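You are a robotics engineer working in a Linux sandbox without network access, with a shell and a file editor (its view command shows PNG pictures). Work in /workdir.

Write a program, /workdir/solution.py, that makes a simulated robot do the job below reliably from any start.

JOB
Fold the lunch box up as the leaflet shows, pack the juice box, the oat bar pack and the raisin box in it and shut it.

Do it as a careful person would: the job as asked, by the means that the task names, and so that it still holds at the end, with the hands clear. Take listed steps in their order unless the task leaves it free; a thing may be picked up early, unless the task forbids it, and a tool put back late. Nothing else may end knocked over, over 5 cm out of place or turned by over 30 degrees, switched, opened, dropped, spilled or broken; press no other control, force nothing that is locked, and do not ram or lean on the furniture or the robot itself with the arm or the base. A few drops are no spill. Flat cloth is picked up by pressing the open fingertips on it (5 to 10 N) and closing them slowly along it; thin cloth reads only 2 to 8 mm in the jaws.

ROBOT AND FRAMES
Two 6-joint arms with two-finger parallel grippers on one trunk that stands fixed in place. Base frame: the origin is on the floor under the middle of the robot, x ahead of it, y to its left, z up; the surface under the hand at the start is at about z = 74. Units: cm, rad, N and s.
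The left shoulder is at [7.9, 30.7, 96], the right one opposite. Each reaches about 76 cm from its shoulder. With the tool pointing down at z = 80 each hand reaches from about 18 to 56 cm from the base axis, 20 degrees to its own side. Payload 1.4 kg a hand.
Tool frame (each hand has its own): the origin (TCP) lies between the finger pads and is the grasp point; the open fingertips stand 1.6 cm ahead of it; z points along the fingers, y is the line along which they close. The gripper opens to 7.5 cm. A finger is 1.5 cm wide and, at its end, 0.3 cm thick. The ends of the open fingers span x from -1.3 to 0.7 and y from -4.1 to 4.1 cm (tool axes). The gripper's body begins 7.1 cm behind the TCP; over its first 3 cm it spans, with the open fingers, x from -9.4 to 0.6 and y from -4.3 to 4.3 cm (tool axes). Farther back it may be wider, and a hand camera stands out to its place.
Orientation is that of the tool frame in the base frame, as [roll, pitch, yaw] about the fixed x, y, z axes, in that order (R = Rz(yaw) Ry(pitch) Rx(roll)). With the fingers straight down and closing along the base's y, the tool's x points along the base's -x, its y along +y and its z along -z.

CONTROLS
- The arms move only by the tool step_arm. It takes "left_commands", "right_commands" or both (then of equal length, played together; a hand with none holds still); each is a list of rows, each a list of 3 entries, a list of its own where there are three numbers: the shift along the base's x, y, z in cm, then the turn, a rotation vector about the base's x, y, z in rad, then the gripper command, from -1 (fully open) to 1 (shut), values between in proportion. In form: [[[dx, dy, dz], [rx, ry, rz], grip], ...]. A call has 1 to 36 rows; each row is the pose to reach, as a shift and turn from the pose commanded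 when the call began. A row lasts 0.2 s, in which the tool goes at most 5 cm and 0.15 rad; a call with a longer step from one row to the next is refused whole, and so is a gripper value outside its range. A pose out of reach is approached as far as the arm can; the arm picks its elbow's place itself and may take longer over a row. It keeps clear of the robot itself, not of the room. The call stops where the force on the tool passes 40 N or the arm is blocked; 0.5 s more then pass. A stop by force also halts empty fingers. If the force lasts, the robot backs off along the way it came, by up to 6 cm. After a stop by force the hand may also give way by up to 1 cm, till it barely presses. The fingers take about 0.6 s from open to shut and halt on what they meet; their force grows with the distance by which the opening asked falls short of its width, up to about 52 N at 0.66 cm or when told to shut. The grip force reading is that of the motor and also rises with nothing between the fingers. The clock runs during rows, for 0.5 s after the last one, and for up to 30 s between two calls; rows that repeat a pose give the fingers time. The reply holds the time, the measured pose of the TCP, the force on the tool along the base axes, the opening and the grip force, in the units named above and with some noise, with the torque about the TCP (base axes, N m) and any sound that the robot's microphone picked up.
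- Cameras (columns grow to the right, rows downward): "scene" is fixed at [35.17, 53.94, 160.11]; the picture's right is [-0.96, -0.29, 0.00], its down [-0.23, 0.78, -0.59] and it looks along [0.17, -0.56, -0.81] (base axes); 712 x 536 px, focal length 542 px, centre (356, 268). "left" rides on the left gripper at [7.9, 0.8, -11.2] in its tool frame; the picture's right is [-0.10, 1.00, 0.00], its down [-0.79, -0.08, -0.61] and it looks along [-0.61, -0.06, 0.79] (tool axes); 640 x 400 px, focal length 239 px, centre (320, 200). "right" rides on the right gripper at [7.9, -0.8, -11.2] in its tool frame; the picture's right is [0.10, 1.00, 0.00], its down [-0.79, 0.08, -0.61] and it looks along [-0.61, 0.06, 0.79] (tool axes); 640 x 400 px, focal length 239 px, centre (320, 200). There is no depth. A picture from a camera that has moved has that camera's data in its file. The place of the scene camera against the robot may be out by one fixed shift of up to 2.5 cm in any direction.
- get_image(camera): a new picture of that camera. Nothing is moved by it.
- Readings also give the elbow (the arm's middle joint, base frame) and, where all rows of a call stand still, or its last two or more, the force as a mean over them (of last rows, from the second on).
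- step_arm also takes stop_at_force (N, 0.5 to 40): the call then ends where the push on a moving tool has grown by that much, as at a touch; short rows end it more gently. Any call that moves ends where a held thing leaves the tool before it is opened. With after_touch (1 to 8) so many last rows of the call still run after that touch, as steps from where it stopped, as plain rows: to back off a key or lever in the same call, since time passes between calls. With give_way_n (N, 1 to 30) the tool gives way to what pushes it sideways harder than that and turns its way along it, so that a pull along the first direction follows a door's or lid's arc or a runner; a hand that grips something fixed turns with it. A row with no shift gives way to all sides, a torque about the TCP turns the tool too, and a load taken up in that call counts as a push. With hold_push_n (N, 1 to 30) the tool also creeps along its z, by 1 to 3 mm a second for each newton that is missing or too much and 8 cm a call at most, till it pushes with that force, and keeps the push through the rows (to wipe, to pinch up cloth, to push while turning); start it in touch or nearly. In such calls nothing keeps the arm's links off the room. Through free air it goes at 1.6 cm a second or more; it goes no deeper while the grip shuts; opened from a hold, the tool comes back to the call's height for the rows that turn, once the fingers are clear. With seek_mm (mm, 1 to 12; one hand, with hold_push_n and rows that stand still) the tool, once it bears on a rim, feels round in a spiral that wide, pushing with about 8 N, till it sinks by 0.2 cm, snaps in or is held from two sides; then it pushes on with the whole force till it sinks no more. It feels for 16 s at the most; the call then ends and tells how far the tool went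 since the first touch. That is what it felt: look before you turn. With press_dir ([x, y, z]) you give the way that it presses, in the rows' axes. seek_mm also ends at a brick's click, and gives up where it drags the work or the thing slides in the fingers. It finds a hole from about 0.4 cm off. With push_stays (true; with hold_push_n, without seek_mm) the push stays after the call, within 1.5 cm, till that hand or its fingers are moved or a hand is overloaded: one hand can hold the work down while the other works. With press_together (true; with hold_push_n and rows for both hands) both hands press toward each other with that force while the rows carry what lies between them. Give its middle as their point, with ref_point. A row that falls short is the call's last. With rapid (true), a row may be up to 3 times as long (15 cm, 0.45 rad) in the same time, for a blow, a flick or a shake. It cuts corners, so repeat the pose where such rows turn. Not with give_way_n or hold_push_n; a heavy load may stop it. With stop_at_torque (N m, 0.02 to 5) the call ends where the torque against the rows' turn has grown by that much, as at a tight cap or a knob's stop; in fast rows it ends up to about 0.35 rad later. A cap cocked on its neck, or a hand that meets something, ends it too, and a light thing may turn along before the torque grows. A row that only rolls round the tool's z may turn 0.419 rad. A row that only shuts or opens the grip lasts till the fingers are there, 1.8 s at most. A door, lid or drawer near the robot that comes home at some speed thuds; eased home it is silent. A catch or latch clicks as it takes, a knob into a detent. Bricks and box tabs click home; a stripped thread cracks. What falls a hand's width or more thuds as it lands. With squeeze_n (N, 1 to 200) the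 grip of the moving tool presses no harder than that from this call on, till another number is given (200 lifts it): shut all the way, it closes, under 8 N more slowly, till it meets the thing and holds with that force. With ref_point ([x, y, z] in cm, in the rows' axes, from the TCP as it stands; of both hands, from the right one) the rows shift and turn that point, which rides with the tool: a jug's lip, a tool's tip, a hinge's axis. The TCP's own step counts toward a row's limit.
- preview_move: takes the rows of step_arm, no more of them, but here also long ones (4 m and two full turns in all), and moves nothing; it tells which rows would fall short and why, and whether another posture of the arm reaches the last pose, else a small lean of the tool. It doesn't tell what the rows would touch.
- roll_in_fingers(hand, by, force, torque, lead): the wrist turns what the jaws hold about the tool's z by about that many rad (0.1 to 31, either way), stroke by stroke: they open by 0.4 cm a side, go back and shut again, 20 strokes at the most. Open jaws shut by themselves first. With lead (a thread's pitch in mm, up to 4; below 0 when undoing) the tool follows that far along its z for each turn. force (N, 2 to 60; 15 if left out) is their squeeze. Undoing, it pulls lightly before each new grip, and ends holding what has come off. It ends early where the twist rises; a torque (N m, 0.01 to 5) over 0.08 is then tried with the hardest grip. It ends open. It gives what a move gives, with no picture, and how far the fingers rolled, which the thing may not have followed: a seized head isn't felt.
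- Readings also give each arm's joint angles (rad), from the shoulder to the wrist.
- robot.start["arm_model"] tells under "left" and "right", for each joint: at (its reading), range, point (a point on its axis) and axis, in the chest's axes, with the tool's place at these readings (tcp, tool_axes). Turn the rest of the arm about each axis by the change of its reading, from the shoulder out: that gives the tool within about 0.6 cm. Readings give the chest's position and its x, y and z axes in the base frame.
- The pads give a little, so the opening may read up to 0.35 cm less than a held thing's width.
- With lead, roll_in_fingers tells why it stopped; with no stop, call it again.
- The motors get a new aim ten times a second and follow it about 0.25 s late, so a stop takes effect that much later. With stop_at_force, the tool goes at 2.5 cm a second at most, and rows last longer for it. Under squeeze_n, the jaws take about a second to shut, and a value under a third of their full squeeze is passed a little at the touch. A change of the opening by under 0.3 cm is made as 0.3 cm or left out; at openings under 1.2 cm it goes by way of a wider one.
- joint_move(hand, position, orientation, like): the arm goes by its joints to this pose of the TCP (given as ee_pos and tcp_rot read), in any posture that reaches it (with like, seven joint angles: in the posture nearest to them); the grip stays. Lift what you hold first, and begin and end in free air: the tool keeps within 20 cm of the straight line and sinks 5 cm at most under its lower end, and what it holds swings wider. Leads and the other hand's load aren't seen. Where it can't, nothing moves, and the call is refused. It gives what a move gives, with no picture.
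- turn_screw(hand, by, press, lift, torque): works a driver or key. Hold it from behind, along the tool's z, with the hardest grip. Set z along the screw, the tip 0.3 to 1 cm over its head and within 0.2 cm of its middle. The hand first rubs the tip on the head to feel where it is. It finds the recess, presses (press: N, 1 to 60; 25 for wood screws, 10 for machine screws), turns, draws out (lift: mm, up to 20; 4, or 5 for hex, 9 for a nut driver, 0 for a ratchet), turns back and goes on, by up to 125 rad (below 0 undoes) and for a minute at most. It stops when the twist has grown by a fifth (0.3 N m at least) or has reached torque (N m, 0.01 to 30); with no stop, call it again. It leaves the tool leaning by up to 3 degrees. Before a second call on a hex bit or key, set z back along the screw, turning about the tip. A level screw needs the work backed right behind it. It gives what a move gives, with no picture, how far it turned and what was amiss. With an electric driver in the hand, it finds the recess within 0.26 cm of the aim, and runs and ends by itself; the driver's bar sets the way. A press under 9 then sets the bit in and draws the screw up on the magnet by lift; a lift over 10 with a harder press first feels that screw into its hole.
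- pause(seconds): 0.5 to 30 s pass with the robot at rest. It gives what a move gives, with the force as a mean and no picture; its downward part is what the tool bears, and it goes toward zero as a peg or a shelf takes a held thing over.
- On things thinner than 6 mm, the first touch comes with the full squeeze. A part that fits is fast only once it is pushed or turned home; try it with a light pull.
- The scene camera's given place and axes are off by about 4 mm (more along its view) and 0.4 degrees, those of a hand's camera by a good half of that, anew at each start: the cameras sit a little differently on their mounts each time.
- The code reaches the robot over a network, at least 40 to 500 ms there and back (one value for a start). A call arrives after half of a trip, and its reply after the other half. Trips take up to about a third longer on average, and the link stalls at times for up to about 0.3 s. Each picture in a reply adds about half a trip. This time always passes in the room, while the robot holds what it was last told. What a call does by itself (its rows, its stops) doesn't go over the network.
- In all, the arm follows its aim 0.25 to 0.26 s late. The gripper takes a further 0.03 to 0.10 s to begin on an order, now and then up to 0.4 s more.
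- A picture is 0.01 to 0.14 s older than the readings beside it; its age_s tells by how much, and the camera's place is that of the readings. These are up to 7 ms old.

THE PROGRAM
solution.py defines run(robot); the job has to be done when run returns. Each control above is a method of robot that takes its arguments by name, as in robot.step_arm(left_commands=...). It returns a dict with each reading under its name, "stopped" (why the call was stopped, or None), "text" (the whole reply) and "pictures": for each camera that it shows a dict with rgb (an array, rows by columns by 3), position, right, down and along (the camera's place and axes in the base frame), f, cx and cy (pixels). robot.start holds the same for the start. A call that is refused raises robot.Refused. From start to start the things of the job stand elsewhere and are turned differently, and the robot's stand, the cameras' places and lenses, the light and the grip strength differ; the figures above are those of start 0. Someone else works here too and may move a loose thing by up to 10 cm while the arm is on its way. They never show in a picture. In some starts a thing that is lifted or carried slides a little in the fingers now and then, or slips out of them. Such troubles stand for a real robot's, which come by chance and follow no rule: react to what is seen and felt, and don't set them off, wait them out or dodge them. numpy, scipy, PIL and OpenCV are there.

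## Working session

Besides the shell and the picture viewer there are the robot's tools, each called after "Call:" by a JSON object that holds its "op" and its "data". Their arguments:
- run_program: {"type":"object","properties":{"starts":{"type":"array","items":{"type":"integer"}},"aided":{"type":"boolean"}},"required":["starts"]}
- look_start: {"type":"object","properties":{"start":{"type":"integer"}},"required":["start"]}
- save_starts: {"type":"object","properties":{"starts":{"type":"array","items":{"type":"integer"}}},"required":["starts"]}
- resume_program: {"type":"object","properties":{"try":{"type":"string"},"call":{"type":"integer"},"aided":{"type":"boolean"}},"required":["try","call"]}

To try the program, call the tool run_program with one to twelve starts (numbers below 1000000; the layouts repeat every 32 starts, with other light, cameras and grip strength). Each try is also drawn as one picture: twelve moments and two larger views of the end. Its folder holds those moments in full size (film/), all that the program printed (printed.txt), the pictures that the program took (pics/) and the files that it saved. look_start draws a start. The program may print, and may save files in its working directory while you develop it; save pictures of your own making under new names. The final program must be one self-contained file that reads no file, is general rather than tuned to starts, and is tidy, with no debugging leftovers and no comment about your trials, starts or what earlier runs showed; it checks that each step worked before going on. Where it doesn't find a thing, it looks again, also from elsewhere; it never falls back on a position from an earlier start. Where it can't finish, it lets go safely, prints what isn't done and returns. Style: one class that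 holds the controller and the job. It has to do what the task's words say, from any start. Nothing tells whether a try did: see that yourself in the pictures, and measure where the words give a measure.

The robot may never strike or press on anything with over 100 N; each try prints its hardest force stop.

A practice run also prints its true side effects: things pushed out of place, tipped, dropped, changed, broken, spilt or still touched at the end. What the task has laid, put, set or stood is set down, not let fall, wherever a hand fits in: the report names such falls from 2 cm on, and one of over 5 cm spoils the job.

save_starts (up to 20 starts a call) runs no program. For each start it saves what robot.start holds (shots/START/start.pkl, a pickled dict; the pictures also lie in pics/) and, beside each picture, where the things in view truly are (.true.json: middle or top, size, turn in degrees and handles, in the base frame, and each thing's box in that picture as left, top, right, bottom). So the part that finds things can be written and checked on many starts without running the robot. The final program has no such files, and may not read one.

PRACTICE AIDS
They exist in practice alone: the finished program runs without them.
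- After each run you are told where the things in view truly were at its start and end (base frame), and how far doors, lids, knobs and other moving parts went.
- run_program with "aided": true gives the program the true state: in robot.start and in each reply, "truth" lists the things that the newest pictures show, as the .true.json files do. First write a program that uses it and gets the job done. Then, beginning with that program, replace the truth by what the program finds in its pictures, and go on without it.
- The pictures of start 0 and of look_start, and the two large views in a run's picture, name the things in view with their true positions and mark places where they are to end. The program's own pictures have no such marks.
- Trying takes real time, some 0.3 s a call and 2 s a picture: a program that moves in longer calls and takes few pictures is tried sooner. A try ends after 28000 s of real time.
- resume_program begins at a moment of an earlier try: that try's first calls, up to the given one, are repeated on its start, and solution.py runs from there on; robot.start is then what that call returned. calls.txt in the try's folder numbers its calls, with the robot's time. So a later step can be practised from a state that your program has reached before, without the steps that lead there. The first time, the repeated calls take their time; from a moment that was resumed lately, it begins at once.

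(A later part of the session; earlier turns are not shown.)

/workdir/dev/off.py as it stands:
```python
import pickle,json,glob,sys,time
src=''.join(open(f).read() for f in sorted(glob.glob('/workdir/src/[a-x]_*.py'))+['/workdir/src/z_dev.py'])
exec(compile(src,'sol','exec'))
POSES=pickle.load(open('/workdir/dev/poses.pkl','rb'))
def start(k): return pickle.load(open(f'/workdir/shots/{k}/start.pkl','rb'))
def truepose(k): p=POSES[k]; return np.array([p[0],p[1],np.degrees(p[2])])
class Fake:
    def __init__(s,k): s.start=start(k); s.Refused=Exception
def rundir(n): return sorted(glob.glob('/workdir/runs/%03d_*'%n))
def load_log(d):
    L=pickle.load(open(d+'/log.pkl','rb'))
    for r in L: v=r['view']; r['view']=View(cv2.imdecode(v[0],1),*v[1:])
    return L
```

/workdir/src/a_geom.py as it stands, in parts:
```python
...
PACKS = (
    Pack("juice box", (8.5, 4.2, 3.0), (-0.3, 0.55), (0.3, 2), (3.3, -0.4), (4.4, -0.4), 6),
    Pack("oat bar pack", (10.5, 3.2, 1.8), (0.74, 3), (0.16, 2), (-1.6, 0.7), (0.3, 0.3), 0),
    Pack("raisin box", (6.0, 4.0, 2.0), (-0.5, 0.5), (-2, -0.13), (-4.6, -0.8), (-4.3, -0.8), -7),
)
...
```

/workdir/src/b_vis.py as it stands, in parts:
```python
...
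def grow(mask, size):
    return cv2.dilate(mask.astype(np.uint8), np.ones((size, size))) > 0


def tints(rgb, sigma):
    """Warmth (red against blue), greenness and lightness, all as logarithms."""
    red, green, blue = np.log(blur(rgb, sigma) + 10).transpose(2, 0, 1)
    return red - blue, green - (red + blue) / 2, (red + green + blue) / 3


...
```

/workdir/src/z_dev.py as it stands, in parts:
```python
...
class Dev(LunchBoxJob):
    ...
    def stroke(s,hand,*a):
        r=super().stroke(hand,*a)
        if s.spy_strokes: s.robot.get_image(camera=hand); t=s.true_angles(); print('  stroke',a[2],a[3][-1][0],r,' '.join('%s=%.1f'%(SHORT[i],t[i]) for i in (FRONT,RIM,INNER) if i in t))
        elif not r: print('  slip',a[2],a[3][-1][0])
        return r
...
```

```bash
cd /workdir; sed -n '26,31p;73,176p' src/b_vis.py; sed -n '36,68p' runs/096_start177/trace.txt | cut -c1-150 | grep -v "joint\|torque\|elbow"
```

```text
def tints(rgb, sigma):
    """Warmth (red against blue), greenness and lightness, all as logarithms."""
    red, green, blue = np.log(blur(rgb, sigma) + 10).transpose(2, 0, 1)
    return red - blue, green - (red + blue) / 2, (red + green + blue) / 3


Fit = namedtuple("Fit", "change information match support")
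NO_FIT = Fit(None, None, 0.0, -np.inf)


def fit_box(view, angles, cov, hands):
    """Fit the folded outline to a picture taken from `view` (box frame); the spheres `hands` hide parts of it.

    The unknowns, with the prior `cov`, are the camera's turn and shift and the change of each crease.
    """
    direction, strength, trust, clear = edge_maps(view.rgb)
    rng, prior = np.random.default_rng(0), np.linalg.inv(cov)

    def edges(x):
        moved = view._replace(eye=view.eye + x[3:6], axes=matrix_of(x[:3]) @ view.axes)
        points, along = folded_samples(angles + x[6:])
        pixels = project(moved, points)
        return pixels, project(moved, points + 0.3 * along) - pixels, points

    def linearise(x):
        pixels, along, points = edges(x)
        length = np.linalg.norm(along, axis=1)
        keep = in_sight(angles + x[6:], points, view.eye + x[3:6]) & ~behind(hands, points, view.eye) & (length > 0.25)
        keep &= ((pixels > 2) & (pixels < np.array(trust.shape[::-1]) - 3)).all(1)
        normal = (along[keep] / length[keep, None])[:, ::-1] * [1, -1]
        slope = jacobian(lambda y: (edges(y)[0][keep] * normal).sum(1), x, 1e-3)
        doubled = np.c_[normal[:, 0] ** 2 - normal[:, 1] ** 2, 2 * normal[:, 0] * normal[:, 1]]
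        return pixels[keep], normal, doubled[:, None], slope, keep

    x, spread = np.zeros(len(cov)), cov
    for sigma in (7, 5, 4, 3, 2):  # coarse: sample the unknowns on ever sharper edge maps
        pixels, normal, doubled, slope, keep = linearise(x)
        if len(pixels) < 20:
            return NO_FIT
        across = pixels[:, None] + np.arange(-60, 61)[:, None] * normal[:, None]
        profile = (read_at(blur(direction * trust[..., None], sigma) * sigma / 2, across) * doubled).sum(2)
        mean = np.zeros(len(x))
        for _ in range(3):
            tries = mean + rng.standard_normal((1500, len(x))) @ np.linalg.cholesky(spread).T
            score = profile[np.arange(len(pixels)), np.clip(np.rint(tries @ slope.T).astype(int) + 60, 0, 120)].sum(1)
            best = tries[np.argsort(((x + tries) @ prior * (x + tries)).sum(1) - score)[:100]]
            mean, spread = best[:30].mean(0), 0.8 * np.cov(best.T) + 0.25 * spread
        x = x + mean
    offsets = np.arange(-8, 8.1, 0.5)
    for reach in (5, 4, 3, 2.5, 2, 2):  # fine: robust least squares on the nearest edges
        pixels, normal, doubled, slope, keep = linearise(x)
        if len(pixels) < 20:
            return NO_FIT
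        across = pixels[:, None] + offsets[:, None] * normal[:, None]
        edge, aligned = read_at(strength, across), np.clip((read_at(direction, across) * doubled).sum(2), 0, 1)
        peak = (edge >= np.roll(edge, 1, 1)) & (edge > np.roll(edge, -1, 1)) & (np.abs(offsets) < 8)
        score = read_at(trust, across) * aligned**3 * peak * np.exp(-0.5 * (offsets / reach) ** 2)
        rows, k = np.arange(len(pixels)), score.argmax(1)
        before, at, after = edge[rows, k - 1], edge[rows, k], edge[rows, k + 1]
        miss = offsets[k] + 0.25 * np.clip((before - after) / np.minimum(before - 2 * at + after, -1e-9), -1, 1)
        step = np.zeros(len(x))
        for _ in range(4):
            weight = score[rows, k] / (1 + (2.5 * (miss - slope @ step) / reach) ** 2) / 2.5**2
            information = slope.T @ (slope * weight[:, None])
            step = np.linalg.solve(information + prior, slope.T @ (weight * miss) - prior @ x)
        x = x + step
    matched = (score[rows, k] > 0.3) & (np.abs(miss - slope @ step) < 1.6)
    free = SAMPLES[keep, 1] == 0
    missing = ~matched & free & (read_at(clear, pixels[None])[0] > 0.5)
    fit_box.debug = (edges(x)[0][keep], matched, matched | missing)
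    if x @ prior @ x > 45:
        return NO_FIT
    return Fit(x, information, matched.sum() / max((matched | missing).sum(), 50), (matched & free).sum() - missing.sum())


def on_plane(view, pixels, height):
    """Where the rays through `pixels` meet a level plane; far off for those that don't."""
    rays = np.c_[(pixels - view.centre) / view.focal, np.ones(len(pixels))] @ view.axes.T
    return view.eye + rays * (height - view.eye[2]) / np.minimum(rays[:, 2:], -0.05)


# A pack's place (x, y, turn) and by how many cm its outline misses that of its colour in the picture.
Sighting = namedtuple("Sighting", "place miss")
CLEAR_VIEW = 0.6


def fit_pack(view, pack):
    """The sighting of a pack in a picture; None if it doesn't show."""
    warmth, greenness, _ = tints(view.rgb, 0.9)
    coloured = cv2.inRange(np.dstack([warmth, greenness]), *zip(pack.warmth, pack.greenness))
    pixels = np.argwhere(grow(~grow(coloured == 0, 2), 2))[:, ::-1]
    points = on_plane(view, pixels, TABLE + pack.size[2] / 2)
    near = (np.abs(points[:, :2] - (50, -5)) < (36, 52)).all(1)
    pixels, points = pixels[near], points[near]
    if len(pixels) < 25:
        return None
    some = points[:: 1 + len(points) // 300]
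    middle = some[(cdist(some, some) < pack.size[0] / 2).sum(1).argmax()]
    mine = np.linalg.norm(points - middle, axis=1) < pack.size[0] / 2 + 5
    middle = points[mine].mean(0)
    directions = np.array([heading(angle)[:2] for angle in range(0, 360, 10)]).T
    reach, scale = (pixels[mine] @ directions).max(0) + 0.5, (middle - view.eye) @ view.axes[:, 2] / view.focal

    def miss(place):
        return scale * ((project(view, block(pack, place)) @ directions).max(0) - reach)

    fit = min((least_squares(miss, [*middle[:2], yaw], x_scale=(1, 1, 15)) for yaw in (1, 46, 91, 136)), key=lambda fit: fit.cost)
    return Sighting(fit.x, np.sqrt(np.mean(fit.fun**2)))


34 76 pick r 11 aim [-17.9  14.6   1.1] push [0. 0. 0.] err [-0.1  0.  -0.1] F [-0.4, 0.1, 0.2] w 7.5
35 80 pick r 8 aim [-17.9  14.6   1.1] push [0. 0. 0.] err [-0.3  0.  -0.2] F [0.1, 0.7, -0.2] w 4.18
36 85 set_down r 18 aim [-34.2  19.3   5.3] push [0. 0. 0.] err [-0.1 -0.1 -0.2] F [-1.3, -0.4, 0.2] w 4.18
37 87 set_down r 9 aim [-34.2  19.3   1.1] push [0. 0. 0.] err [-0.2 -0.1 -0.2] F [0.6, -0.1, -1.1] w 4.18
38 89 leave_pack r 6 aim [-34.2  19.3   1.1] push [0. 0. 0.] err [-0.2  0.  -0.2] F [-0.2, 0.2, 0.7] w 6.15
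39 92 leave_pack r 9 aim [-34.2  19.3  11.1] push [0. 0. 0.] err [-0.1 -0.  -0. ] F [-0.6, -0.5, 0.2] w 7.5
40 97 locate r 21 aim [-32.8  22.   13. ] push [0. 0. 0.] err [-0. -0. -0.] F [0.3, -0.4, 0.5] w 7.5
#  sight 41 j [ 42.2 -35.9  89.2] miss 0.18 (42.3 -35.6 75.5 yaw 89.0 t0)
# == 2 the far side call 41 t 97 real 154 cpu 17
42 101 park r 10 aim [-34.8  36.8  20. ] push [0. 0. 0.] err [-0.1 -0.1  0.1] F [0.0, -0.1, -1.2] w 7.5
43 106 approach l 20 aim [11.  18.2  7.2] push [0. 0. 0.] err [-0.1  0.   0. ] F [0.2, 0.6, 0.2] w 0.0
43 106 approach r 20 aim [-12.1  -9.6   7.2] push [0. 0. 0.] err [0.  0.1 0.3] F [-0.3, 1.1, -0.6] w 0.0
#  look 44 l 190/219 box [ 50.2   2.6 108.2] (50.1 2.6 108.0 t0) 
45 108 press l 3 aim [11.  18.2  1.7] push [0. 0. 0.] err [-0.1 -0.1 -0. ] F [-1.0, -0.2, 2.3] w 0.0
45 108 press r 3 aim [-12.1  -9.6   1.7] push [0. 0. 0.] err [-0.1  0.3  0.2] F [-5.2, -2.4, 0.4] w 0.0
46 110 press l 6 aim [11.  18.2  0.2] push [0. 0. 0.] err [-0.1 -0.  -0. ] F [0.6, -0.5, 1.2] w 0.0
46 110 press r 6 aim [-12.1  -9.6   0.2] push [0. 0. 0.] err [-0.1  0.1  0.1] F [0.7, 1.5, 0.7] w 0.0
47 110 press l 1 aim [11.  18.2  0.2] push [-0. -0. -5.] err [-0.1  0.1 -0.1] F [-0.4, -1.9, 5.2] w 0.0
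47 110 press r 1 aim [-12.1  -9.6   0.2] push [-0. -0. -5.] err [-0.1 -0.  -0.1] F [0.1, -1.2, 6.2] w 0.0
time: 114.6
left_ee_pos: [32.39, 28.22, 75.62]
left_tcp_rot: [-3.105, 0.239, 3.102]
left_wrist_force: [0.6, -0.4, 0.1]
left_gripper_width: 0.0
left_grasp_force: 0.0
right_ee_pos: [51.11, -2.35, 77.01]
right_tcp_rot: [2.99, 0.262, -3.124]
right_wrist_force: [-4.1, -2.1, 0.6]
right_gripper_width: 0.0
```

```bash
cd /workdir; for s in 67 106 142 177 211 247 281 318 351 357 396; do sed -n '/== 14/,/== 15/p' runs/096_start$s/log.txt | grep "sight" | tail -1 | cut -c1-90; done; cat > dev/t40.py <<'E'
from off import *
ims=[]
for s in (177,318,67,351):
    d=f'/workdir/runs/096_start{s}'; ck=pickle.load(open(d+'/ck_15.pkl','rb')); n=ck['n']
    t=[float(l.split()[1]) for l in open(d+'/calls.txt') if l.split()[0]==str(n)][0]
    fs=sorted(glob.glob(d+'/pics/*_right.png')); 
    gets=[int(l.split()[0]) for l in open(d+'/calls.txt') if 'get_image' in l]
    allp=[f for f in sorted(glob.glob(d+'/pics/*.png')) if '/000_' not in f]
    f=allp[gets.index(n)]; im=cv2.imread(f); rgb=im[...,::-1]*ck['gains']['right']
    w,g,_=tints(rgb,.9); p=PACKS[1]; m=cv2.inRange(np.dstack([w,g]),*zip(p.warmth,p.greenness)); m=grow(~grow(m==0,2),2)
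    o=im.copy(); o[m]=(255,0,255); ims.append(np.hstack([im[:300,100:540],o[:300,100:540]]))
cv2.imwrite('v.png',cv2.resize(np.vstack([np.hstack(ims[:2]),np.hstack(ims[2:])]),None,fx=.8,fy=.8,interpolation=cv2.INTER_AREA))
E
cd dev; python3 t40.py
```

```text
 sight 454 o [38.3 -2.4  0.8] miss 3.89 (39.4 -0.2 75.1 yaw -91.0 t0)
 sight 400 o [40.1 -1.1 11.9] miss 2.84 (42.2 1.1 75.1 yaw 89.0 t0)
 sight 375 o [ 39.5  -2.  172.4] miss 2.91 (39.4 0.4 75.1 yaw -88.0 t0)
 sight 381 o [38.4 -2.6  1.1] miss 3.78 (39.4 -0.2 75.1 yaw -90.0 t0)
 sight 432 o [38.3 -2.5  1.1] miss 3.99 (39.8 0.7 75.1 yaw -88.0 t0)
 sight 425 o [35.8 -0.5 11.6] miss 2.42 (40.6 1.3 75.1 yaw -91.0 t0)
 sight 388 o [37.4 -0.6  9.7] miss 2.38 (40.6 0.3 75.1 yaw -93.0 t0)
 sight 403 o [ 41.3  -0.7 -15.5] miss 2.28 (40.3 1.2 75.1 yaw -93.0 t0)
 sight 383 o [39.3 -1.9  0.8] miss 3.59 (38.9 1.2 75.1 yaw 90.0 t0)
 sight 399 o [35.5 -1.3 11.1] miss 2.33 (39.4 0.3 75.1 yaw 89.0 t0)
 sight 428 o [42.2 -1.4 -2.7] miss 3.22 (42.3 0.7 75.1 yaw -92.0 t0)
```

View /workdir/dev/v.png

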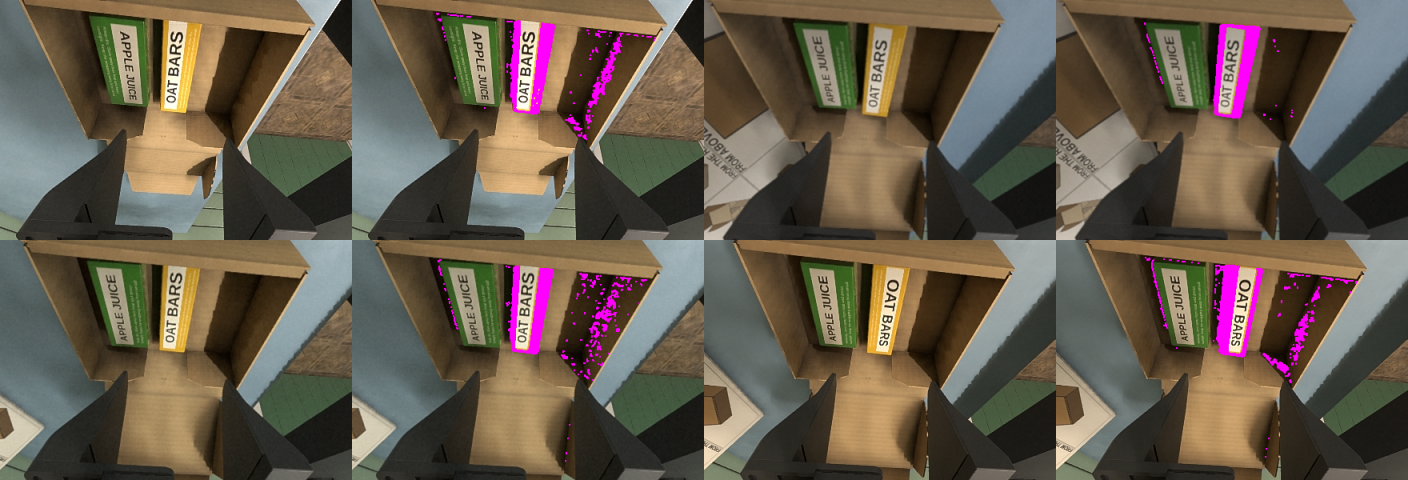

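```bash
cd /workdir; wc -l src/*; cat mk; cat src/a_geom.py
```

```text
  334 src/a_geom.py
  187 src/b_vis.py
  363 src/c_core.py
   95 src/d_job.py
  499 src/e_fold.py
  156 src/f_pack.py
   68 src/g_steps.py
    4 src/y_run.py
  110 src/z_dev.py
 1816 total
#!/bin/bash
# mk name: solution.py = src parts + dev hooks + dev/name.py ; mk final: without hooks
cd /workdir
if [ "$1" = final ]; then cat src/[a-y]_*.py > solution.py; else cat src/[a-x]_*.py src/z_dev.py dev/$1.py > solution.py; fi
python3 -m py_compile solution.py
"""Fold the lunch box, pack the three snacks in it and shut it.

Lengths are in cm. The box frame has its origin in the middle of the box's floor,
u across the blank, v towards the lid and w up. The hands' readings are off by
several degrees, so one Kalman filter estimates the arms' errors, the box's place
and its crease angles from pictures, and all moves are given in true coordinates.
"""
import re
from collections import namedtuple
from contextlib import suppress
from functools import partial
from itertools import product

import cv2
import numpy as np
from scipy.ndimage import median_filter
from scipy.optimize import least_squares
from scipy.spatial.distance import cdist
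from scipy.spatial.transform import Rotation

TABLE = 74.0
UP = np.array([0.0, 0.0, 1.0])
HANDS = ("left", "right")

# ---------------------------------------------------------------- arms

SIGN = {"left": 1, "right": -1}
OTHER = {"left": "right", "right": "left"}
JOINT_LOW = np.array([-2.583, -1.536, 0.035, -1.536, 0.035, -2.059])
JOINT_HIGH = np.array([3.019, 2.059, 3.054, 1.536, 3.107, 2.059])
STIFFNESS = np.array([8000, 8000, 8000, 1000, 1000, 1000])  # N cm / rad
FRICTION_LAG = np.radians([0.2, 0.3, 0.2, 0.18, 0.2, 0.2])
UPPER_ARM, FOREARM, FOREARM_BEND = 26.4, np.hypot(24.5, 6.0), np.arctan2(6.0, 24.5)
FLANGE = np.array([[0.0, 0, 1], [0, 1, 0], [-1, 0, 0]])
TIP = np.array([-0.1, 0.0, 1.6])  # the end of the fingers in the tool frame
OPEN = 7.5
MOST_GIVE = 11.0  # an arm that trails its command by much more counts as blocked
LANDING_STEP = 0.3  # in longer rows the fingers would knock on the table
SLIDE_PRESS = 5.0
EDGE_PRESS = 3.0  # keeps a fingertip down on the table while it meets an edge
UNDERCUT = 6.0

NO_PUSH = np.zeros(3)

# Where the tip is to be, the tool's axes, the opening asked for and the force that the tip exerts.
# The tip is the point of the hand that lies at `offset` (tool frame) from the middle of the fingers' ends.
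Aim = namedtuple("Aim", "tip axes opening push offset", defaults=(0.0, NO_PUSH, np.zeros(3)))
ACROSS = np.array([0.0, 1.0, 0.0])  # the line along which the fingers close


def raised(aim, height):
    return aim._replace(tip=aim.tip + height * UP)


def turn(axis, angle):
    c, s = np.cos(angle), np.sin(angle)
    i, j = (axis + 1) % 3, (axis + 2) % 3
    matrix = np.eye(3)
    matrix[i, i], matrix[i, j], matrix[j, i], matrix[j, j] = c, -s, s, c
    return matrix


def matrix_of(rotvec):
    return Rotation.from_rotvec(rotvec).as_matrix()


def rotvec_of(matrix):
    return Rotation.from_matrix(matrix).as_rotvec()


def heading(degrees):
    return np.array([np.cos(np.radians(degrees)), np.sin(np.radians(degrees)), 0.0])


def bearing(vector):
    return np.degrees(np.arctan2(vector[1], vector[0]))


def wrap(degrees, period=360):
    return (degrees + period / 2) % period - period / 2


def shoulder(hand):
    return np.array([6.0, 30.0 * SIGN[hand], 96.0])


def leaning(towards, lean):
    return matrix_of(np.cross(heading(towards), UP) * np.radians(lean))


def tool_axes(facing, towards=0.0, lean=0.0):
    """The hand's camera looks along the bearing `facing`; the fingers point down, leaning `towards`."""
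    return leaning(towards, lean) @ turn(2, np.radians(facing)) @ np.diag([-1.0, 1, -1])


def chain(hand, q):
    """The places of the shoulder, the elbow, the two wrist joints and the TCP, and the tool's axes."""
    s = SIGN[hand]
    axes = turn(2, -s * q[0])
    places = [shoulder(hand) + 2 * axes[:, 0]]
    for angle, link in ((q[1], (0, 0, UPPER_ARM)), (q[2] - np.pi / 2, (24.5, 0, 6)), (q[3], (7.4, 0, 0))):
        axes = axes @ turn(1, angle)
        places.append(places[-1] + axes @ link)
    axes = axes @ turn(2, s * (q[4] - np.pi / 2)) @ turn(0, -s * q[5])
    return places + [places[-1] + axes @ (16.63, 0, -4.4)], axes @ FLANGE


def forward(hand, q):
    places, axes = chain(hand, q)
    return places[-1], axes


def fingertip(place, axes, offset=0.0):
    return place + axes @ (TIP + offset)


def tcp_of(aim):
    return aim.tip - fingertip(0, aim.axes, aim.offset)


def inverse(hand, place, axes):
    """The joint angles for a pose of the TCP, and how many cm of reach are to spare."""
    s = SIGN[hand]
    wrist = place - axes @ (4.4, 0, 16.63) - shoulder(hand)
    swing = np.arctan2(wrist[1], wrist[0])
    local = turn(2, -swing) @ axes @ FLANGE.T
    pitch, yaw = np.arctan2(-local[2, 0], local[0, 0]), np.arcsin(np.clip(local[1, 0], -1, 1))
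    rest = (turn(1, pitch) @ turn(2, yaw)).T @ local
    out, up = np.hypot(*wrist[:2]) - 2 - 7.4 * np.cos(pitch), wrist[2] + 7.4 * np.sin(pitch)
    spare = UPPER_ARM + FOREARM - np.hypot(out, up)
    span = UPPER_ARM + FOREARM - max(spare, 0.05)
    lift = np.arccos(np.clip((UPPER_ARM**2 + span**2 - FOREARM**2) / (2 * UPPER_ARM * span), -1, 1))
    elbow = np.arccos(np.clip((UPPER_ARM**2 + FOREARM**2 - span**2) / (2 * UPPER_ARM * FOREARM), -1, 1))
    q1, q2 = np.pi / 2 - np.arctan2(up, out) - lift, np.pi - elbow + FOREARM_BEND
    roll = np.arctan2(rest[2, 1], rest[1, 1])
    return np.array([-s * swing, q1, q2, pitch - q1 - q2 + np.pi / 2, np.pi / 2 + s * yaw, -s * roll]), spare


def trunk_room(hand, place, axes):
    """By how much the hand and its camera keep off the shoulder and the plate that it stands on."""
    points = place + np.array([(-4.4, 0, -16.6), (8.2, 0, -12), (-4.4, 0, -8), (-9, 4, -8.6), (-9, -4, -8.6), (0, 0, 0)]) @ axes.T
    from_plate = np.linalg.norm(np.maximum(0, np.abs(points[1:] - (0, 0, 82.1)) - (17, 42.6, 4.6)), axis=1)
    wrist, camera = points[:2] - shoulder(hand)
    return (np.r_[from_plate, np.linalg.norm(camera), np.hypot(*wrist[:2])] - (2.4, 7.7, 3.8, 3.8, 2.4, 10.2, 14.8)).min()


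# The gripper as spheres (x, y, z, radius in the tool frame); a finger's y counts from its pad.
FINGER = np.array([(x, 0.6 * r, 1.6 - h, r) for h, flare, r in ((0.4, -0.6, 0.4), (2, -2.3, 0.5), (4, -4.2, 0.8), (6, -8.4, 1.2)) for x in np.linspace(0, flare, 1 + int(h))])
PALM = np.array(
    [(x, y, -8, 1.6) for x in (-8, -4.4, -1) for y in (-3, 0, 3)] + [(-4.4, 0, z, 3.3) for z in (-11.5, -14.5)] + [(x, 0, -12, 1.6) for x in (1, 3.5, 6)] + [(8.2, 0, -12, 2.2)]
)


def spheres(hand, aim):
    """The hand and the forearm as spheres; those of the arm include the margin that the robot keeps."""
    gripper = np.vstack([PALM] + [(FINGER + (0, aim.opening / 2, 0, 0)) * (1, s, 1, 1) for s in (-1, 1)])
    gripper[:, :3] = gripper[:, :3] @ aim.axes.T + tcp_of(aim)
    _, elbow, bend, wrist, _ = chain(hand, inverse(hand, tcp_of(aim), aim.axes)[0])[0]
    across = np.cross(wrist - bend, np.cross(UP, wrist - shoulder(hand)))
    motor = wrist + np.outer((-3, 0, 3.6), across / np.linalg.norm(across))
    return np.vstack([gripper, np.c_[np.vstack([motor, np.linspace(elbow, bend, 7)]), np.full(10, 5.5)]])


def gap_between(a, b):
    return (cdist(a[:, :3], b[:, :3]) - a[:, 3:] - b[:, 3]).min()


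def behind(balls, points, eye):
    """Which points are hidden from `eye` by one of the spheres."""
    balls = balls[np.linalg.norm(balls[:, :3] - eye, axis=1) > balls[:, 3] + 4]
    rays, centres = points - eye, balls[:, :3] - eye
    part = np.clip(rays @ centres.T / (rays**2).sum(1)[:, None], 0, 1)
    return (np.linalg.norm(part[..., None] * rays[:, None] - centres, axis=2) < balls[:, 3] + 0.2).any(1)


def jacobian(function, x, step=1e-4):
    at = function(x)
    return np.array([(function(x + d) - at) / step for d in np.eye(len(x)) * step]).T


def give(hand, joints, aim):
    """How far the soft joints yield under the aim's push."""
    if not aim.push.any():
        return np.zeros(6)
    slope = jacobian(lambda q: fingertip(*forward(hand, q), aim.offset), joints)
    yielded = aim.push @ slope / STIFFNESS
    return yielded * min(1, MOST_GIVE / np.linalg.norm(slope @ yielded))


# ---------------------------------------------------------------- the blank

Panel = namedtuple("Panel", "parent hinge outward outline")
PANELS = []


def add_panel(parent, hinge, outward, outline, su=1, sv=1):
    flip = np.array([su, sv], float)
    PANELS.append(Panel(parent, hinge * flip, outward * flip, outline * flip))
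    return len(PANELS) - 1


def symmetric(*half):
    return list(half) + [(-u, v) for u, v in half[::-1]]


FLOOR = add_panel(None, (0, 0), (0, 1), symmetric((8.6, -6.7), (8.6, 6.7)))
SIDE = {s: add_panel(FLOOR, (8.6, 0), (1, 0), [(8.6, -6.47), (14.8, -6.47), (14.8, 6.47), (8.6, 6.47)], s) for s in (-1, 1)}
EAR = {
    (s, t): add_panel(SIDE[s], (0, 6.47), (0, 1), [(8.8, 6.47), (14.68, 6.47), (14.68, 10.45), (13.7, 12.4), (8.8, 12.4)], s, t)
    for s in (-1, 1)
    for t in (-1, 1)
}
FRONT = add_panel(FLOOR, (0, -6.7), (0, -1), symmetric((8.6, -12.92), (8.6, -6.7)))
RIM = add_panel(FRONT, (0, -12.92), (0, -1), symmetric((8.4, -13.39), (8.4, -12.92)))
INNER = add_panel(RIM, (0, -13.39), (0, -1), symmetric((8.14, -19.52), (8.38, -13.39)))
BACK = add_panel(FLOOR, (0, 6.7), (0, 1), symmetric((8.6, 6.7), (8.6, 12.91)))
LID = add_panel(BACK, (0, 12.91), (0, 1), symmetric((8.25, 12.91), (8.25, 25.61)))
WING_OUTLINE = [(8.25, 13.3), (9.4, 13.6), (11.01, 15), (12.48, 17), (13.77, 19.7), (13.77, 23.2), (8.25, 25.3)]
WING = {s: add_panel(LID, (8.25, 0), (1, 0), WING_OUTLINE, s) for s in (-1, 1)}
FLAP = add_panel(LID, (0, 25.61), (0, 1), symmetric((7.88, 25.61), (6.65, 31.2)))

# Angles near which a panel's creases may be found after work on it, well done or not.
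STANCES = {
    FLOOR: ([FLOOR], [0]),
    **{panel: ([panel], [0, 28, 52, 72, 92]) for panel in (*SIDE.values(), *WING.values(), FLAP)},
    **{ear: ([ear], [-10, 20, 48, 70, 92]) for ear in EAR.values()},
    FRONT: ([FRONT, RIM, INNER], [(0, 0, 0), (0, 1, 21), (5, 10, 48), (25, 10, 50), (45, 15, 60), (50, 22, 85), (70, 25, 100), (90, 90, 90)]),
    BACK: ([BACK, LID], [(0, 0), (16, -2), (42, 5), (50, 30), (70, 45), (85, 65), (90, 90)]),
}

MIDDLE = 5.5  # v of the middle of the flat blank

# Where the box is laid (x, y, turn) for each part of the work, so that both hands have room.
FOR_SIDES, FOR_FRONT, FOR_LID, FOR_WINGS = (38, 16, -15), (38.5, 5, 0), (38.5, 0, 0), (36.5, 0, -9)

# How the left hand raises a panel: its length, where along the hinge it is caught and carried, the hand's facing and
# lean, the spots for the other hand, how far, hard and long it is bent, the least angle at rest, and the box's place.
Fold = namedtuple("Fold", "panel length catch_at carry_at posture holds farthest force wait least place")
FAR_SIDE = Fold(SIDE[1], 6.2, 0, -1.5, (90, -90, 15), list(product((0, -2, -4), (0, -1))), 152, 5, 15, 79, FOR_SIDES)
NEAR_SIDE = FAR_SIDE._replace(panel=SIDE[-1], holds=list(product((0, 2, 4), (0, -1))))
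FAR_WING = Fold(WING[1], 5.52, 21.4, 21.4, (-90, -90, 20), list(product((-4, -2, 0), (17, 20))), 157, 2.2, 1, 83, FOR_WINGS)
NEAR_WING = FAR_WING._replace(panel=WING[-1], carry_at=22, posture=(90, -90, 15), holds=list(product((4, 2, 0), (17, 20))))
LID_FLAP = Fold(FLAP, 5.59, -2, -2, (0, -80, 22), list(product((-3, 0, 3), (14, 16))), 120, 2.2, 1, 55, FOR_WINGS)

# Rolling the inner wall over: the front wall's angle, the roll, the outer finger's place (v, w) and the push.
ROLL = [(78, 70, (-9.3, 4), 1), (82, 85, (-8.7, 3.5), 2), (85, 100, (-8.2, 3.3), 2), (87, 115, (-8, 3.2), 2), (88, 130, (-7.6, 2.8), 2), (89, 145, (-7.3, 2.5), 2), (90, 160, (-7, 2.2), 1)]


def panel_frames(angles):
    """For each panel the turn and shift that carry it from the flat blank to its folded place."""
    turns, shifts = np.tile(np.eye(3), (len(PANELS), 1, 1)), np.tile([0, 0, 0.08], (len(PANELS), 1))
    for i, (parent, hinge, (a, b), _) in enumerate(PANELS[1:], 1):
        cross, angle, hinge = np.array([[0, 0, -a], [0, 0, -b], [a, b, 0]]), np.radians(angles[i]), np.append(hinge, 0)
        fold = np.eye(3) + np.sin(angle) * cross + (1 - np.cos(angle)) * cross @ cross
        turns[i], shifts[i] = turns[parent] @ fold, shifts[parent] + turns[parent] @ (hinge - fold @ hinge)
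    return turns, shifts


def sample_outlines(spacing=0.6):
    """Points on the panels' edges (panel, is a crease, u, v, along, inward), and each panel's bounding lines."""
    samples, bounds = [], []
    for i, panel in enumerate(PANELS):
        lines = []
        for a, b in zip(panel.outline, np.roll(panel.outline, -1, 0)):
            length = np.linalg.norm(b - a)
            along = (b - a) / length
            inward = np.array([-along[1], along[0]])
            inward *= np.sign(inward @ (panel.outline.mean(0) - a))
            lines.append([*inward, -inward @ a])
            creases = [k for k, p in enumerate(PANELS) if k and i in (k, p.parent) and np.abs((np.array([a, b]) - p.hinge) @ p.outward).max() < 0.01]
            count = max(1, int(length / spacing))
            if creases in ([], [i]):
                samples += [[i, len(creases), *(a + (b - a) * (k + 0.5) / count), *along, *inward] for k in range(count)]
        bounds.append(np.array(lines))
    samples += [[FLOOR, 0, s * u, -6.25, 1, 0, 0, 0] for s in (-1, 1) for u in np.arange(3.2, 6.4, 0.4)]  # the tabs' slots
    return np.array(samples), bounds


SAMPLES, PANEL_BOUNDS = sample_outlines()
SAMPLE_PANEL = SAMPLES[:, 0].astype(int)


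def folded_samples(angles):
    turns, shifts = panel_frames(angles)
    plane = turns[SAMPLE_PANEL][:, :, :2]
    return np.einsum("nij,nj->ni", plane, SAMPLES[:, 2:4]) + shifts[SAMPLE_PANEL], np.einsum("nij,nj->ni", plane, SAMPLES[:, 4:6])


def in_sight(angles, points, eye):
    """Which samples show as an edge from `eye`: not on a flat crease and not behind another panel."""
    shown = (SAMPLES[:, 1] == 0) | (np.abs(angles[SAMPLE_PANEL]) > 30)
    distance = np.linalg.norm(points - eye, axis=1)
    for i, (axes, shift, bounds) in enumerate(zip(*panel_frames(angles), PANEL_BOUNDS)):
        e, p = (eye - shift) @ axes, (points - shift) @ axes
        part = e[2] / (e[2] - p[:, 2] + 1e-9)
        hit = e[:2] + part[:, None] * (p[:, :2] - e[:2])
        inside = (hit @ bounds[:, :2].T + bounds[:, 2]).min(1) > -0.03
        shown &= ~(inside & (part > 0) & ((1 - part) * distance > 0.35) & (SAMPLE_PANEL != i))
    return shown


def gap_to_card(balls, angles):
    """The least distance from spheres (box frame) to the panels that stand off the table."""
    gaps = [np.inf]
    for axes, shift, bounds, panel in zip(*panel_frames(angles), PANEL_BOUNDS, PANELS):
        if (panel.outline @ axes[2, :2] + shift[2]).max() > 1:
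            p = (balls[:, :3] - shift) @ axes
            beyond = np.maximum(0, -(p[:, :2] @ bounds[:, :2].T + bounds[:, 2]).min(1))
            gaps.append((np.hypot(beyond, p[:, 2]) - balls[:, 3]).min())
    return min(gaps)


# ---------------------------------------------------------------- the snacks

# A pack's length, width and height, its colour as ranges of warmth and greenness, and its way into the box:
# where it is lowered and where it is then left (u, v), with the hand rolled away from the nearest wall.
Pack = namedtuple("Pack", "name size warmth greenness lowered left roll")
PACKS = (
    Pack("juice box", (8.5, 4.2, 3.0), (-0.3, 0.55), (0.3, 2), (3.3, -0.4), (4.4, -0.4), 6),
    Pack("oat bar pack", (10.5, 3.2, 1.8), (0.74, 3), (0.16, 2), (-1.6, 0.7), (0.3, 0.3), 0),
    Pack("raisin box", (6.0, 4.0, 2.0), (-0.5, 0.5), (-2, -0.13), (-4.6, -0.8), (-4.3, -0.8), -7),
)
PACKS_ROW = -30.0  # the y at which packs wait during the folding
PACK_SQUEEZE = 14.0
PACKING_LEANS = (20, 15, 25, 10, 30)
ANY_LEAN = PACKING_LEANS + (0, 35, 40, -10, -20)


def block(pack, place, steps=2):
    """A grid of points that fills a pack lying at `place` (x, y, turn in degrees)."""
    grid = np.array(list(product(np.linspace(-0.5, 0.5, steps), (-0.5, 0.5), (0, 1))))
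    return grid * pack.size @ turn(2, np.radians(place[2])).T + (*place[:2], TABLE)
```

```bash
cd /workdir; cat src/b_vis.py
```

```text
# ---------------------------------------------------------------- pictures

# A picture with its camera's place, axes (right, down, along), focal length and centre.
View = namedtuple("View", "rgb eye axes focal centre")
TABLE_WARMTH, TABLE_GREENNESS = -0.2, 0.05


def project(view, points):
    local = (points - view.eye) @ view.axes
    return local[..., :2] / np.maximum(local[..., 2:], 1.0) * view.focal + view.centre


def read_at(image, pixels):
    pixels = pixels.astype(np.float32)
    return cv2.remap(image, pixels[..., 0], pixels[..., 1], cv2.INTER_LINEAR)


def blur(image, sigma):
    return cv2.GaussianBlur(image.astype(np.float32), (0, 0), sigma)


def grow(mask, size):
    return cv2.dilate(mask.astype(np.uint8), np.ones((size, size))) > 0


def tints(rgb, sigma):
    """Warmth (red against blue), greenness and lightness, all as logarithms."""
    red, green, blue = np.log(blur(rgb, sigma) + 10).transpose(2, 0, 1)
    return red - blue, green - (red + blue) / 2, (red + green + blue) / 3


def white_balance(rgb):
    """The gains that give the table, the bluest large thing in a picture, a standard colour."""
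    warmth, greenness, light = tints(rgb, 3)
    lit = light > np.log(60)
    table = lit & (warmth < np.percentile(warmth[lit], 3) + 0.08)
    warm, green = TABLE_WARMTH - np.median(warmth[table]), TABLE_GREENNESS - np.median(greenness[table])
    return np.exp([warm / 2, green, -warm / 2]).astype(np.float32)


def search_box(view, angles, xs, ys, yaws):
    """The pose, out of a grid, at which the most free edges have card inside and table outside."""
    warmth = tints(view.rgb, 1.5)[0]
    card = np.clip((warmth - 0.25) / 0.15, 0, 1) - np.clip((0.02 - warmth) / 0.1, 0, 1)
    free = np.flatnonzero(SAMPLES[:, 1] == 0)[::3]
    points, inward = folded_samples(angles)[0][free], (panel_frames(angles)[0][SAMPLE_PANEL[free]][:, :, :2] @ SAMPLES[free, 6:8, None])[..., 0]
    places = np.array([(x, y, TABLE) for x in xs for y in ys])
    scores = []
    for yaw in yaws:
        inside, outside = (read_at(card, project(view, places[:, None] + (points + d * inward) @ turn(2, np.radians(yaw)).T)) for d in (1.5, -1.5))
        scores.append((inside - outside + np.minimum(inside, 0)).mean(1) / 2)
    k, i = np.unravel_index(np.argmax(scores), np.shape(scores))
    return np.append(places[i, :2], yaws[k])


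def edge_maps(rgb):
    """Edge direction (as a doubled angle), edge strength, how far to trust it, and where the grippers are not."""
    warmth, _, light = tints(rgb, 0.7)
    tensor = 0
    for channel in (light, 0.6 * warmth):
        gx, gy = cv2.Scharr(channel, -1, 1, 0) / 32, cv2.Scharr(channel, -1, 0, 1) / 32
        tensor = tensor + np.dstack([gx * gx - gy * gy, 2 * gx * gy])
    tensor = blur(tensor, 1.0)
    energy = np.linalg.norm(tensor, axis=2) + 1e-12
    gripper = (light < np.log(85)) & (np.abs(blur(warmth, 1.5) - 0.05) < 0.16)
    clear = ~grow(~grow(~gripper, 5), 9)
    trust = energy / (energy + 0.025**2) * clear * grow(blur(warmth, 1.0) > 0.27, 7)
    return tensor / energy[..., None], np.sqrt(energy), trust.astype(np.float32), clear.astype(np.float32)


# The fitted unknowns with their information matrix, the share of the edge points that
# were found in the picture, and by how many those found on free edges outnumber the missing.
Fit = namedtuple("Fit", "change information match support")
NO_FIT = Fit(None, None, 0.0, -np.inf)


def fit_box(view, angles, cov, hands):
    """Fit the folded outline to a picture taken from `view` (box frame); the spheres `hands` hide parts of it.

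    The unknowns, with the prior `cov`, are the camera's turn and shift and the change of each crease.
    """
    direction, strength, trust, clear = edge_maps(view.rgb)
    rng, prior = np.random.default_rng(0), np.linalg.inv(cov)

    def edges(x):
        moved = view._replace(eye=view.eye + x[3:6], axes=matrix_of(x[:3]) @ view.axes)
        points, along = folded_samples(angles + x[6:])
        pixels = project(moved, points)
        return pixels, project(moved, points + 0.3 * along) - pixels, points

    def linearise(x):
        pixels, along, points = edges(x)
        length = np.linalg.norm(along, axis=1)
        keep = in_sight(angles + x[6:], points, view.eye + x[3:6]) & ~behind(hands, points, view.eye) & (length > 0.25)
        keep &= ((pixels > 2) & (pixels < np.array(trust.shape[::-1]) - 3)).all(1)
        normal = (along[keep] / length[keep, None])[:, ::-1] * [1, -1]
        slope = jacobian(lambda y: (edges(y)[0][keep] * normal).sum(1), x, 1e-3)
        doubled = np.c_[normal[:, 0] ** 2 - normal[:, 1] ** 2, 2 * normal[:, 0] * normal[:, 1]]
        return pixels[keep], normal, doubled[:, None], slope, keep

    x, spread = np.zeros(len(cov)), cov
    for sigma in (7, 5, 4, 3, 2):  # coarse: sample the unknowns on ever sharper edge maps
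        pixels, normal, doubled, slope, keep = linearise(x)
        if len(pixels) < 20:
            return NO_FIT
        across = pixels[:, None] + np.arange(-60, 61)[:, None] * normal[:, None]
        profile = (read_at(blur(direction * trust[..., None], sigma) * sigma / 2, across) * doubled).sum(2)
        mean = np.zeros(len(x))
        for _ in range(3):
            tries = mean + rng.standard_normal((1500, len(x))) @ np.linalg.cholesky(spread).T
            score = profile[np.arange(len(pixels)), np.clip(np.rint(tries @ slope.T).astype(int) + 60, 0, 120)].sum(1)
            best = tries[np.argsort(((x + tries) @ prior * (x + tries)).sum(1) - score)[:100]]
            mean, spread = best[:30].mean(0), 0.8 * np.cov(best.T) + 0.25 * spread
        x = x + mean
    offsets = np.arange(-8, 8.1, 0.5)
    for reach in (5, 4, 3, 2.5, 2, 2):  # fine: robust least squares on the nearest edges
        pixels, normal, doubled, slope, keep = linearise(x)
        if len(pixels) < 20:
            return NO_FIT
        across = pixels[:, None] + offsets[:, None] * normal[:, None]
        edge, aligned = read_at(strength, across), np.clip((read_at(direction, across) * doubled).sum(2), 0, 1)
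        peak = (edge >= np.roll(edge, 1, 1)) & (edge > np.roll(edge, -1, 1)) & (np.abs(offsets) < 8)
        score = read_at(trust, across) * aligned**3 * peak * np.exp(-0.5 * (offsets / reach) ** 2)
        rows, k = np.arange(len(pixels)), score.argmax(1)
        before, at, after = edge[rows, k - 1], edge[rows, k], edge[rows, k + 1]
        miss = offsets[k] + 0.25 * np.clip((before - after) / np.minimum(before - 2 * at + after, -1e-9), -1, 1)
        step = np.zeros(len(x))
        for _ in range(4):
            weight = score[rows, k] / (1 + (2.5 * (miss - slope @ step) / reach) ** 2) / 2.5**2
            information = slope.T @ (slope * weight[:, None])
            step = np.linalg.solve(information + prior, slope.T @ (weight * miss) - prior @ x)
        x = x + step
    matched = (score[rows, k] > 0.3) & (np.abs(miss - slope @ step) < 1.6)
    free = SAMPLES[keep, 1] == 0
    missing = ~matched & free & (read_at(clear, pixels[None])[0] > 0.5)
    fit_box.debug = (edges(x)[0][keep], matched, matched | missing)
    if x @ prior @ x > 45:
        return NO_FIT
    return Fit(x, information, matched.sum() / max((matched | missing).sum(), 50), (matched & free).sum() - missing.sum())


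def on_plane(view, pixels, height):
    """Where the rays through `pixels` meet a level plane; far off for those that don't."""
    rays = np.c_[(pixels - view.centre) / view.focal, np.ones(len(pixels))] @ view.axes.T
    return view.eye + rays * (height - view.eye[2]) / np.minimum(rays[:, 2:], -0.05)


# A pack's place (x, y, turn) and by how many cm its outline misses that of its colour in the picture.
Sighting = namedtuple("Sighting", "place miss")
CLEAR_VIEW = 0.6


def fit_pack(view, pack):
    """The sighting of a pack in a picture; None if it doesn't show."""
    warmth, greenness, _ = tints(view.rgb, 0.9)
    coloured = cv2.inRange(np.dstack([warmth, greenness]), *zip(pack.warmth, pack.greenness))
    pixels = np.argwhere(grow(~grow(coloured == 0, 2), 2))[:, ::-1]
    points = on_plane(view, pixels, TABLE + pack.size[2] / 2)
    near = (np.abs(points[:, :2] - (50, -5)) < (36, 52)).all(1)
    pixels, points = pixels[near], points[near]
    if len(pixels) < 25:
        return None
    some = points[:: 1 + len(points) // 300]
    middle = some[(cdist(some, some) < pack.size[0] / 2).sum(1).argmax()]
    mine = np.linalg.norm(points - middle, axis=1) < pack.size[0] / 2 + 5
    middle = points[mine].mean(0)
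    directions = np.array([heading(angle)[:2] for angle in range(0, 360, 10)]).T
    reach, scale = (pixels[mine] @ directions).max(0) + 0.5, (middle - view.eye) @ view.axes[:, 2] / view.focal

    def miss(place):
        return scale * ((project(view, block(pack, place)) @ directions).max(0) - reach)

    fit = min((least_squares(miss, [*middle[:2], yaw], x_scale=(1, 1, 15)) for yaw in (1, 46, 91, 136)), key=lambda fit: fit.cost)
    return Sighting(fit.x, np.sqrt(np.mean(fit.fun**2)))


MAP_X, MAP_Y = np.arange(5.0, 90), np.arange(-60.0, 70)
MAP = np.dstack([*np.meshgrid(MAP_X, MAP_Y, indexing="ij"), np.full((len(MAP_X), len(MAP_Y)), TABLE)])


def bare_table(view):
    """Which cells of the map show the table's colour in a picture."""
    warmth, greenness, _ = tints(view.rgb, 1.5)
    blue = (warmth < TABLE_WARMTH + 0.09) & (np.abs(greenness - TABLE_GREENNESS) < 0.08)
    return (read_at(np.float32(~grow(~blue, 3)), project(view, MAP)) > 0.5) & ((MAP - view.eye) @ view.axes[:, 2] > 5)
```

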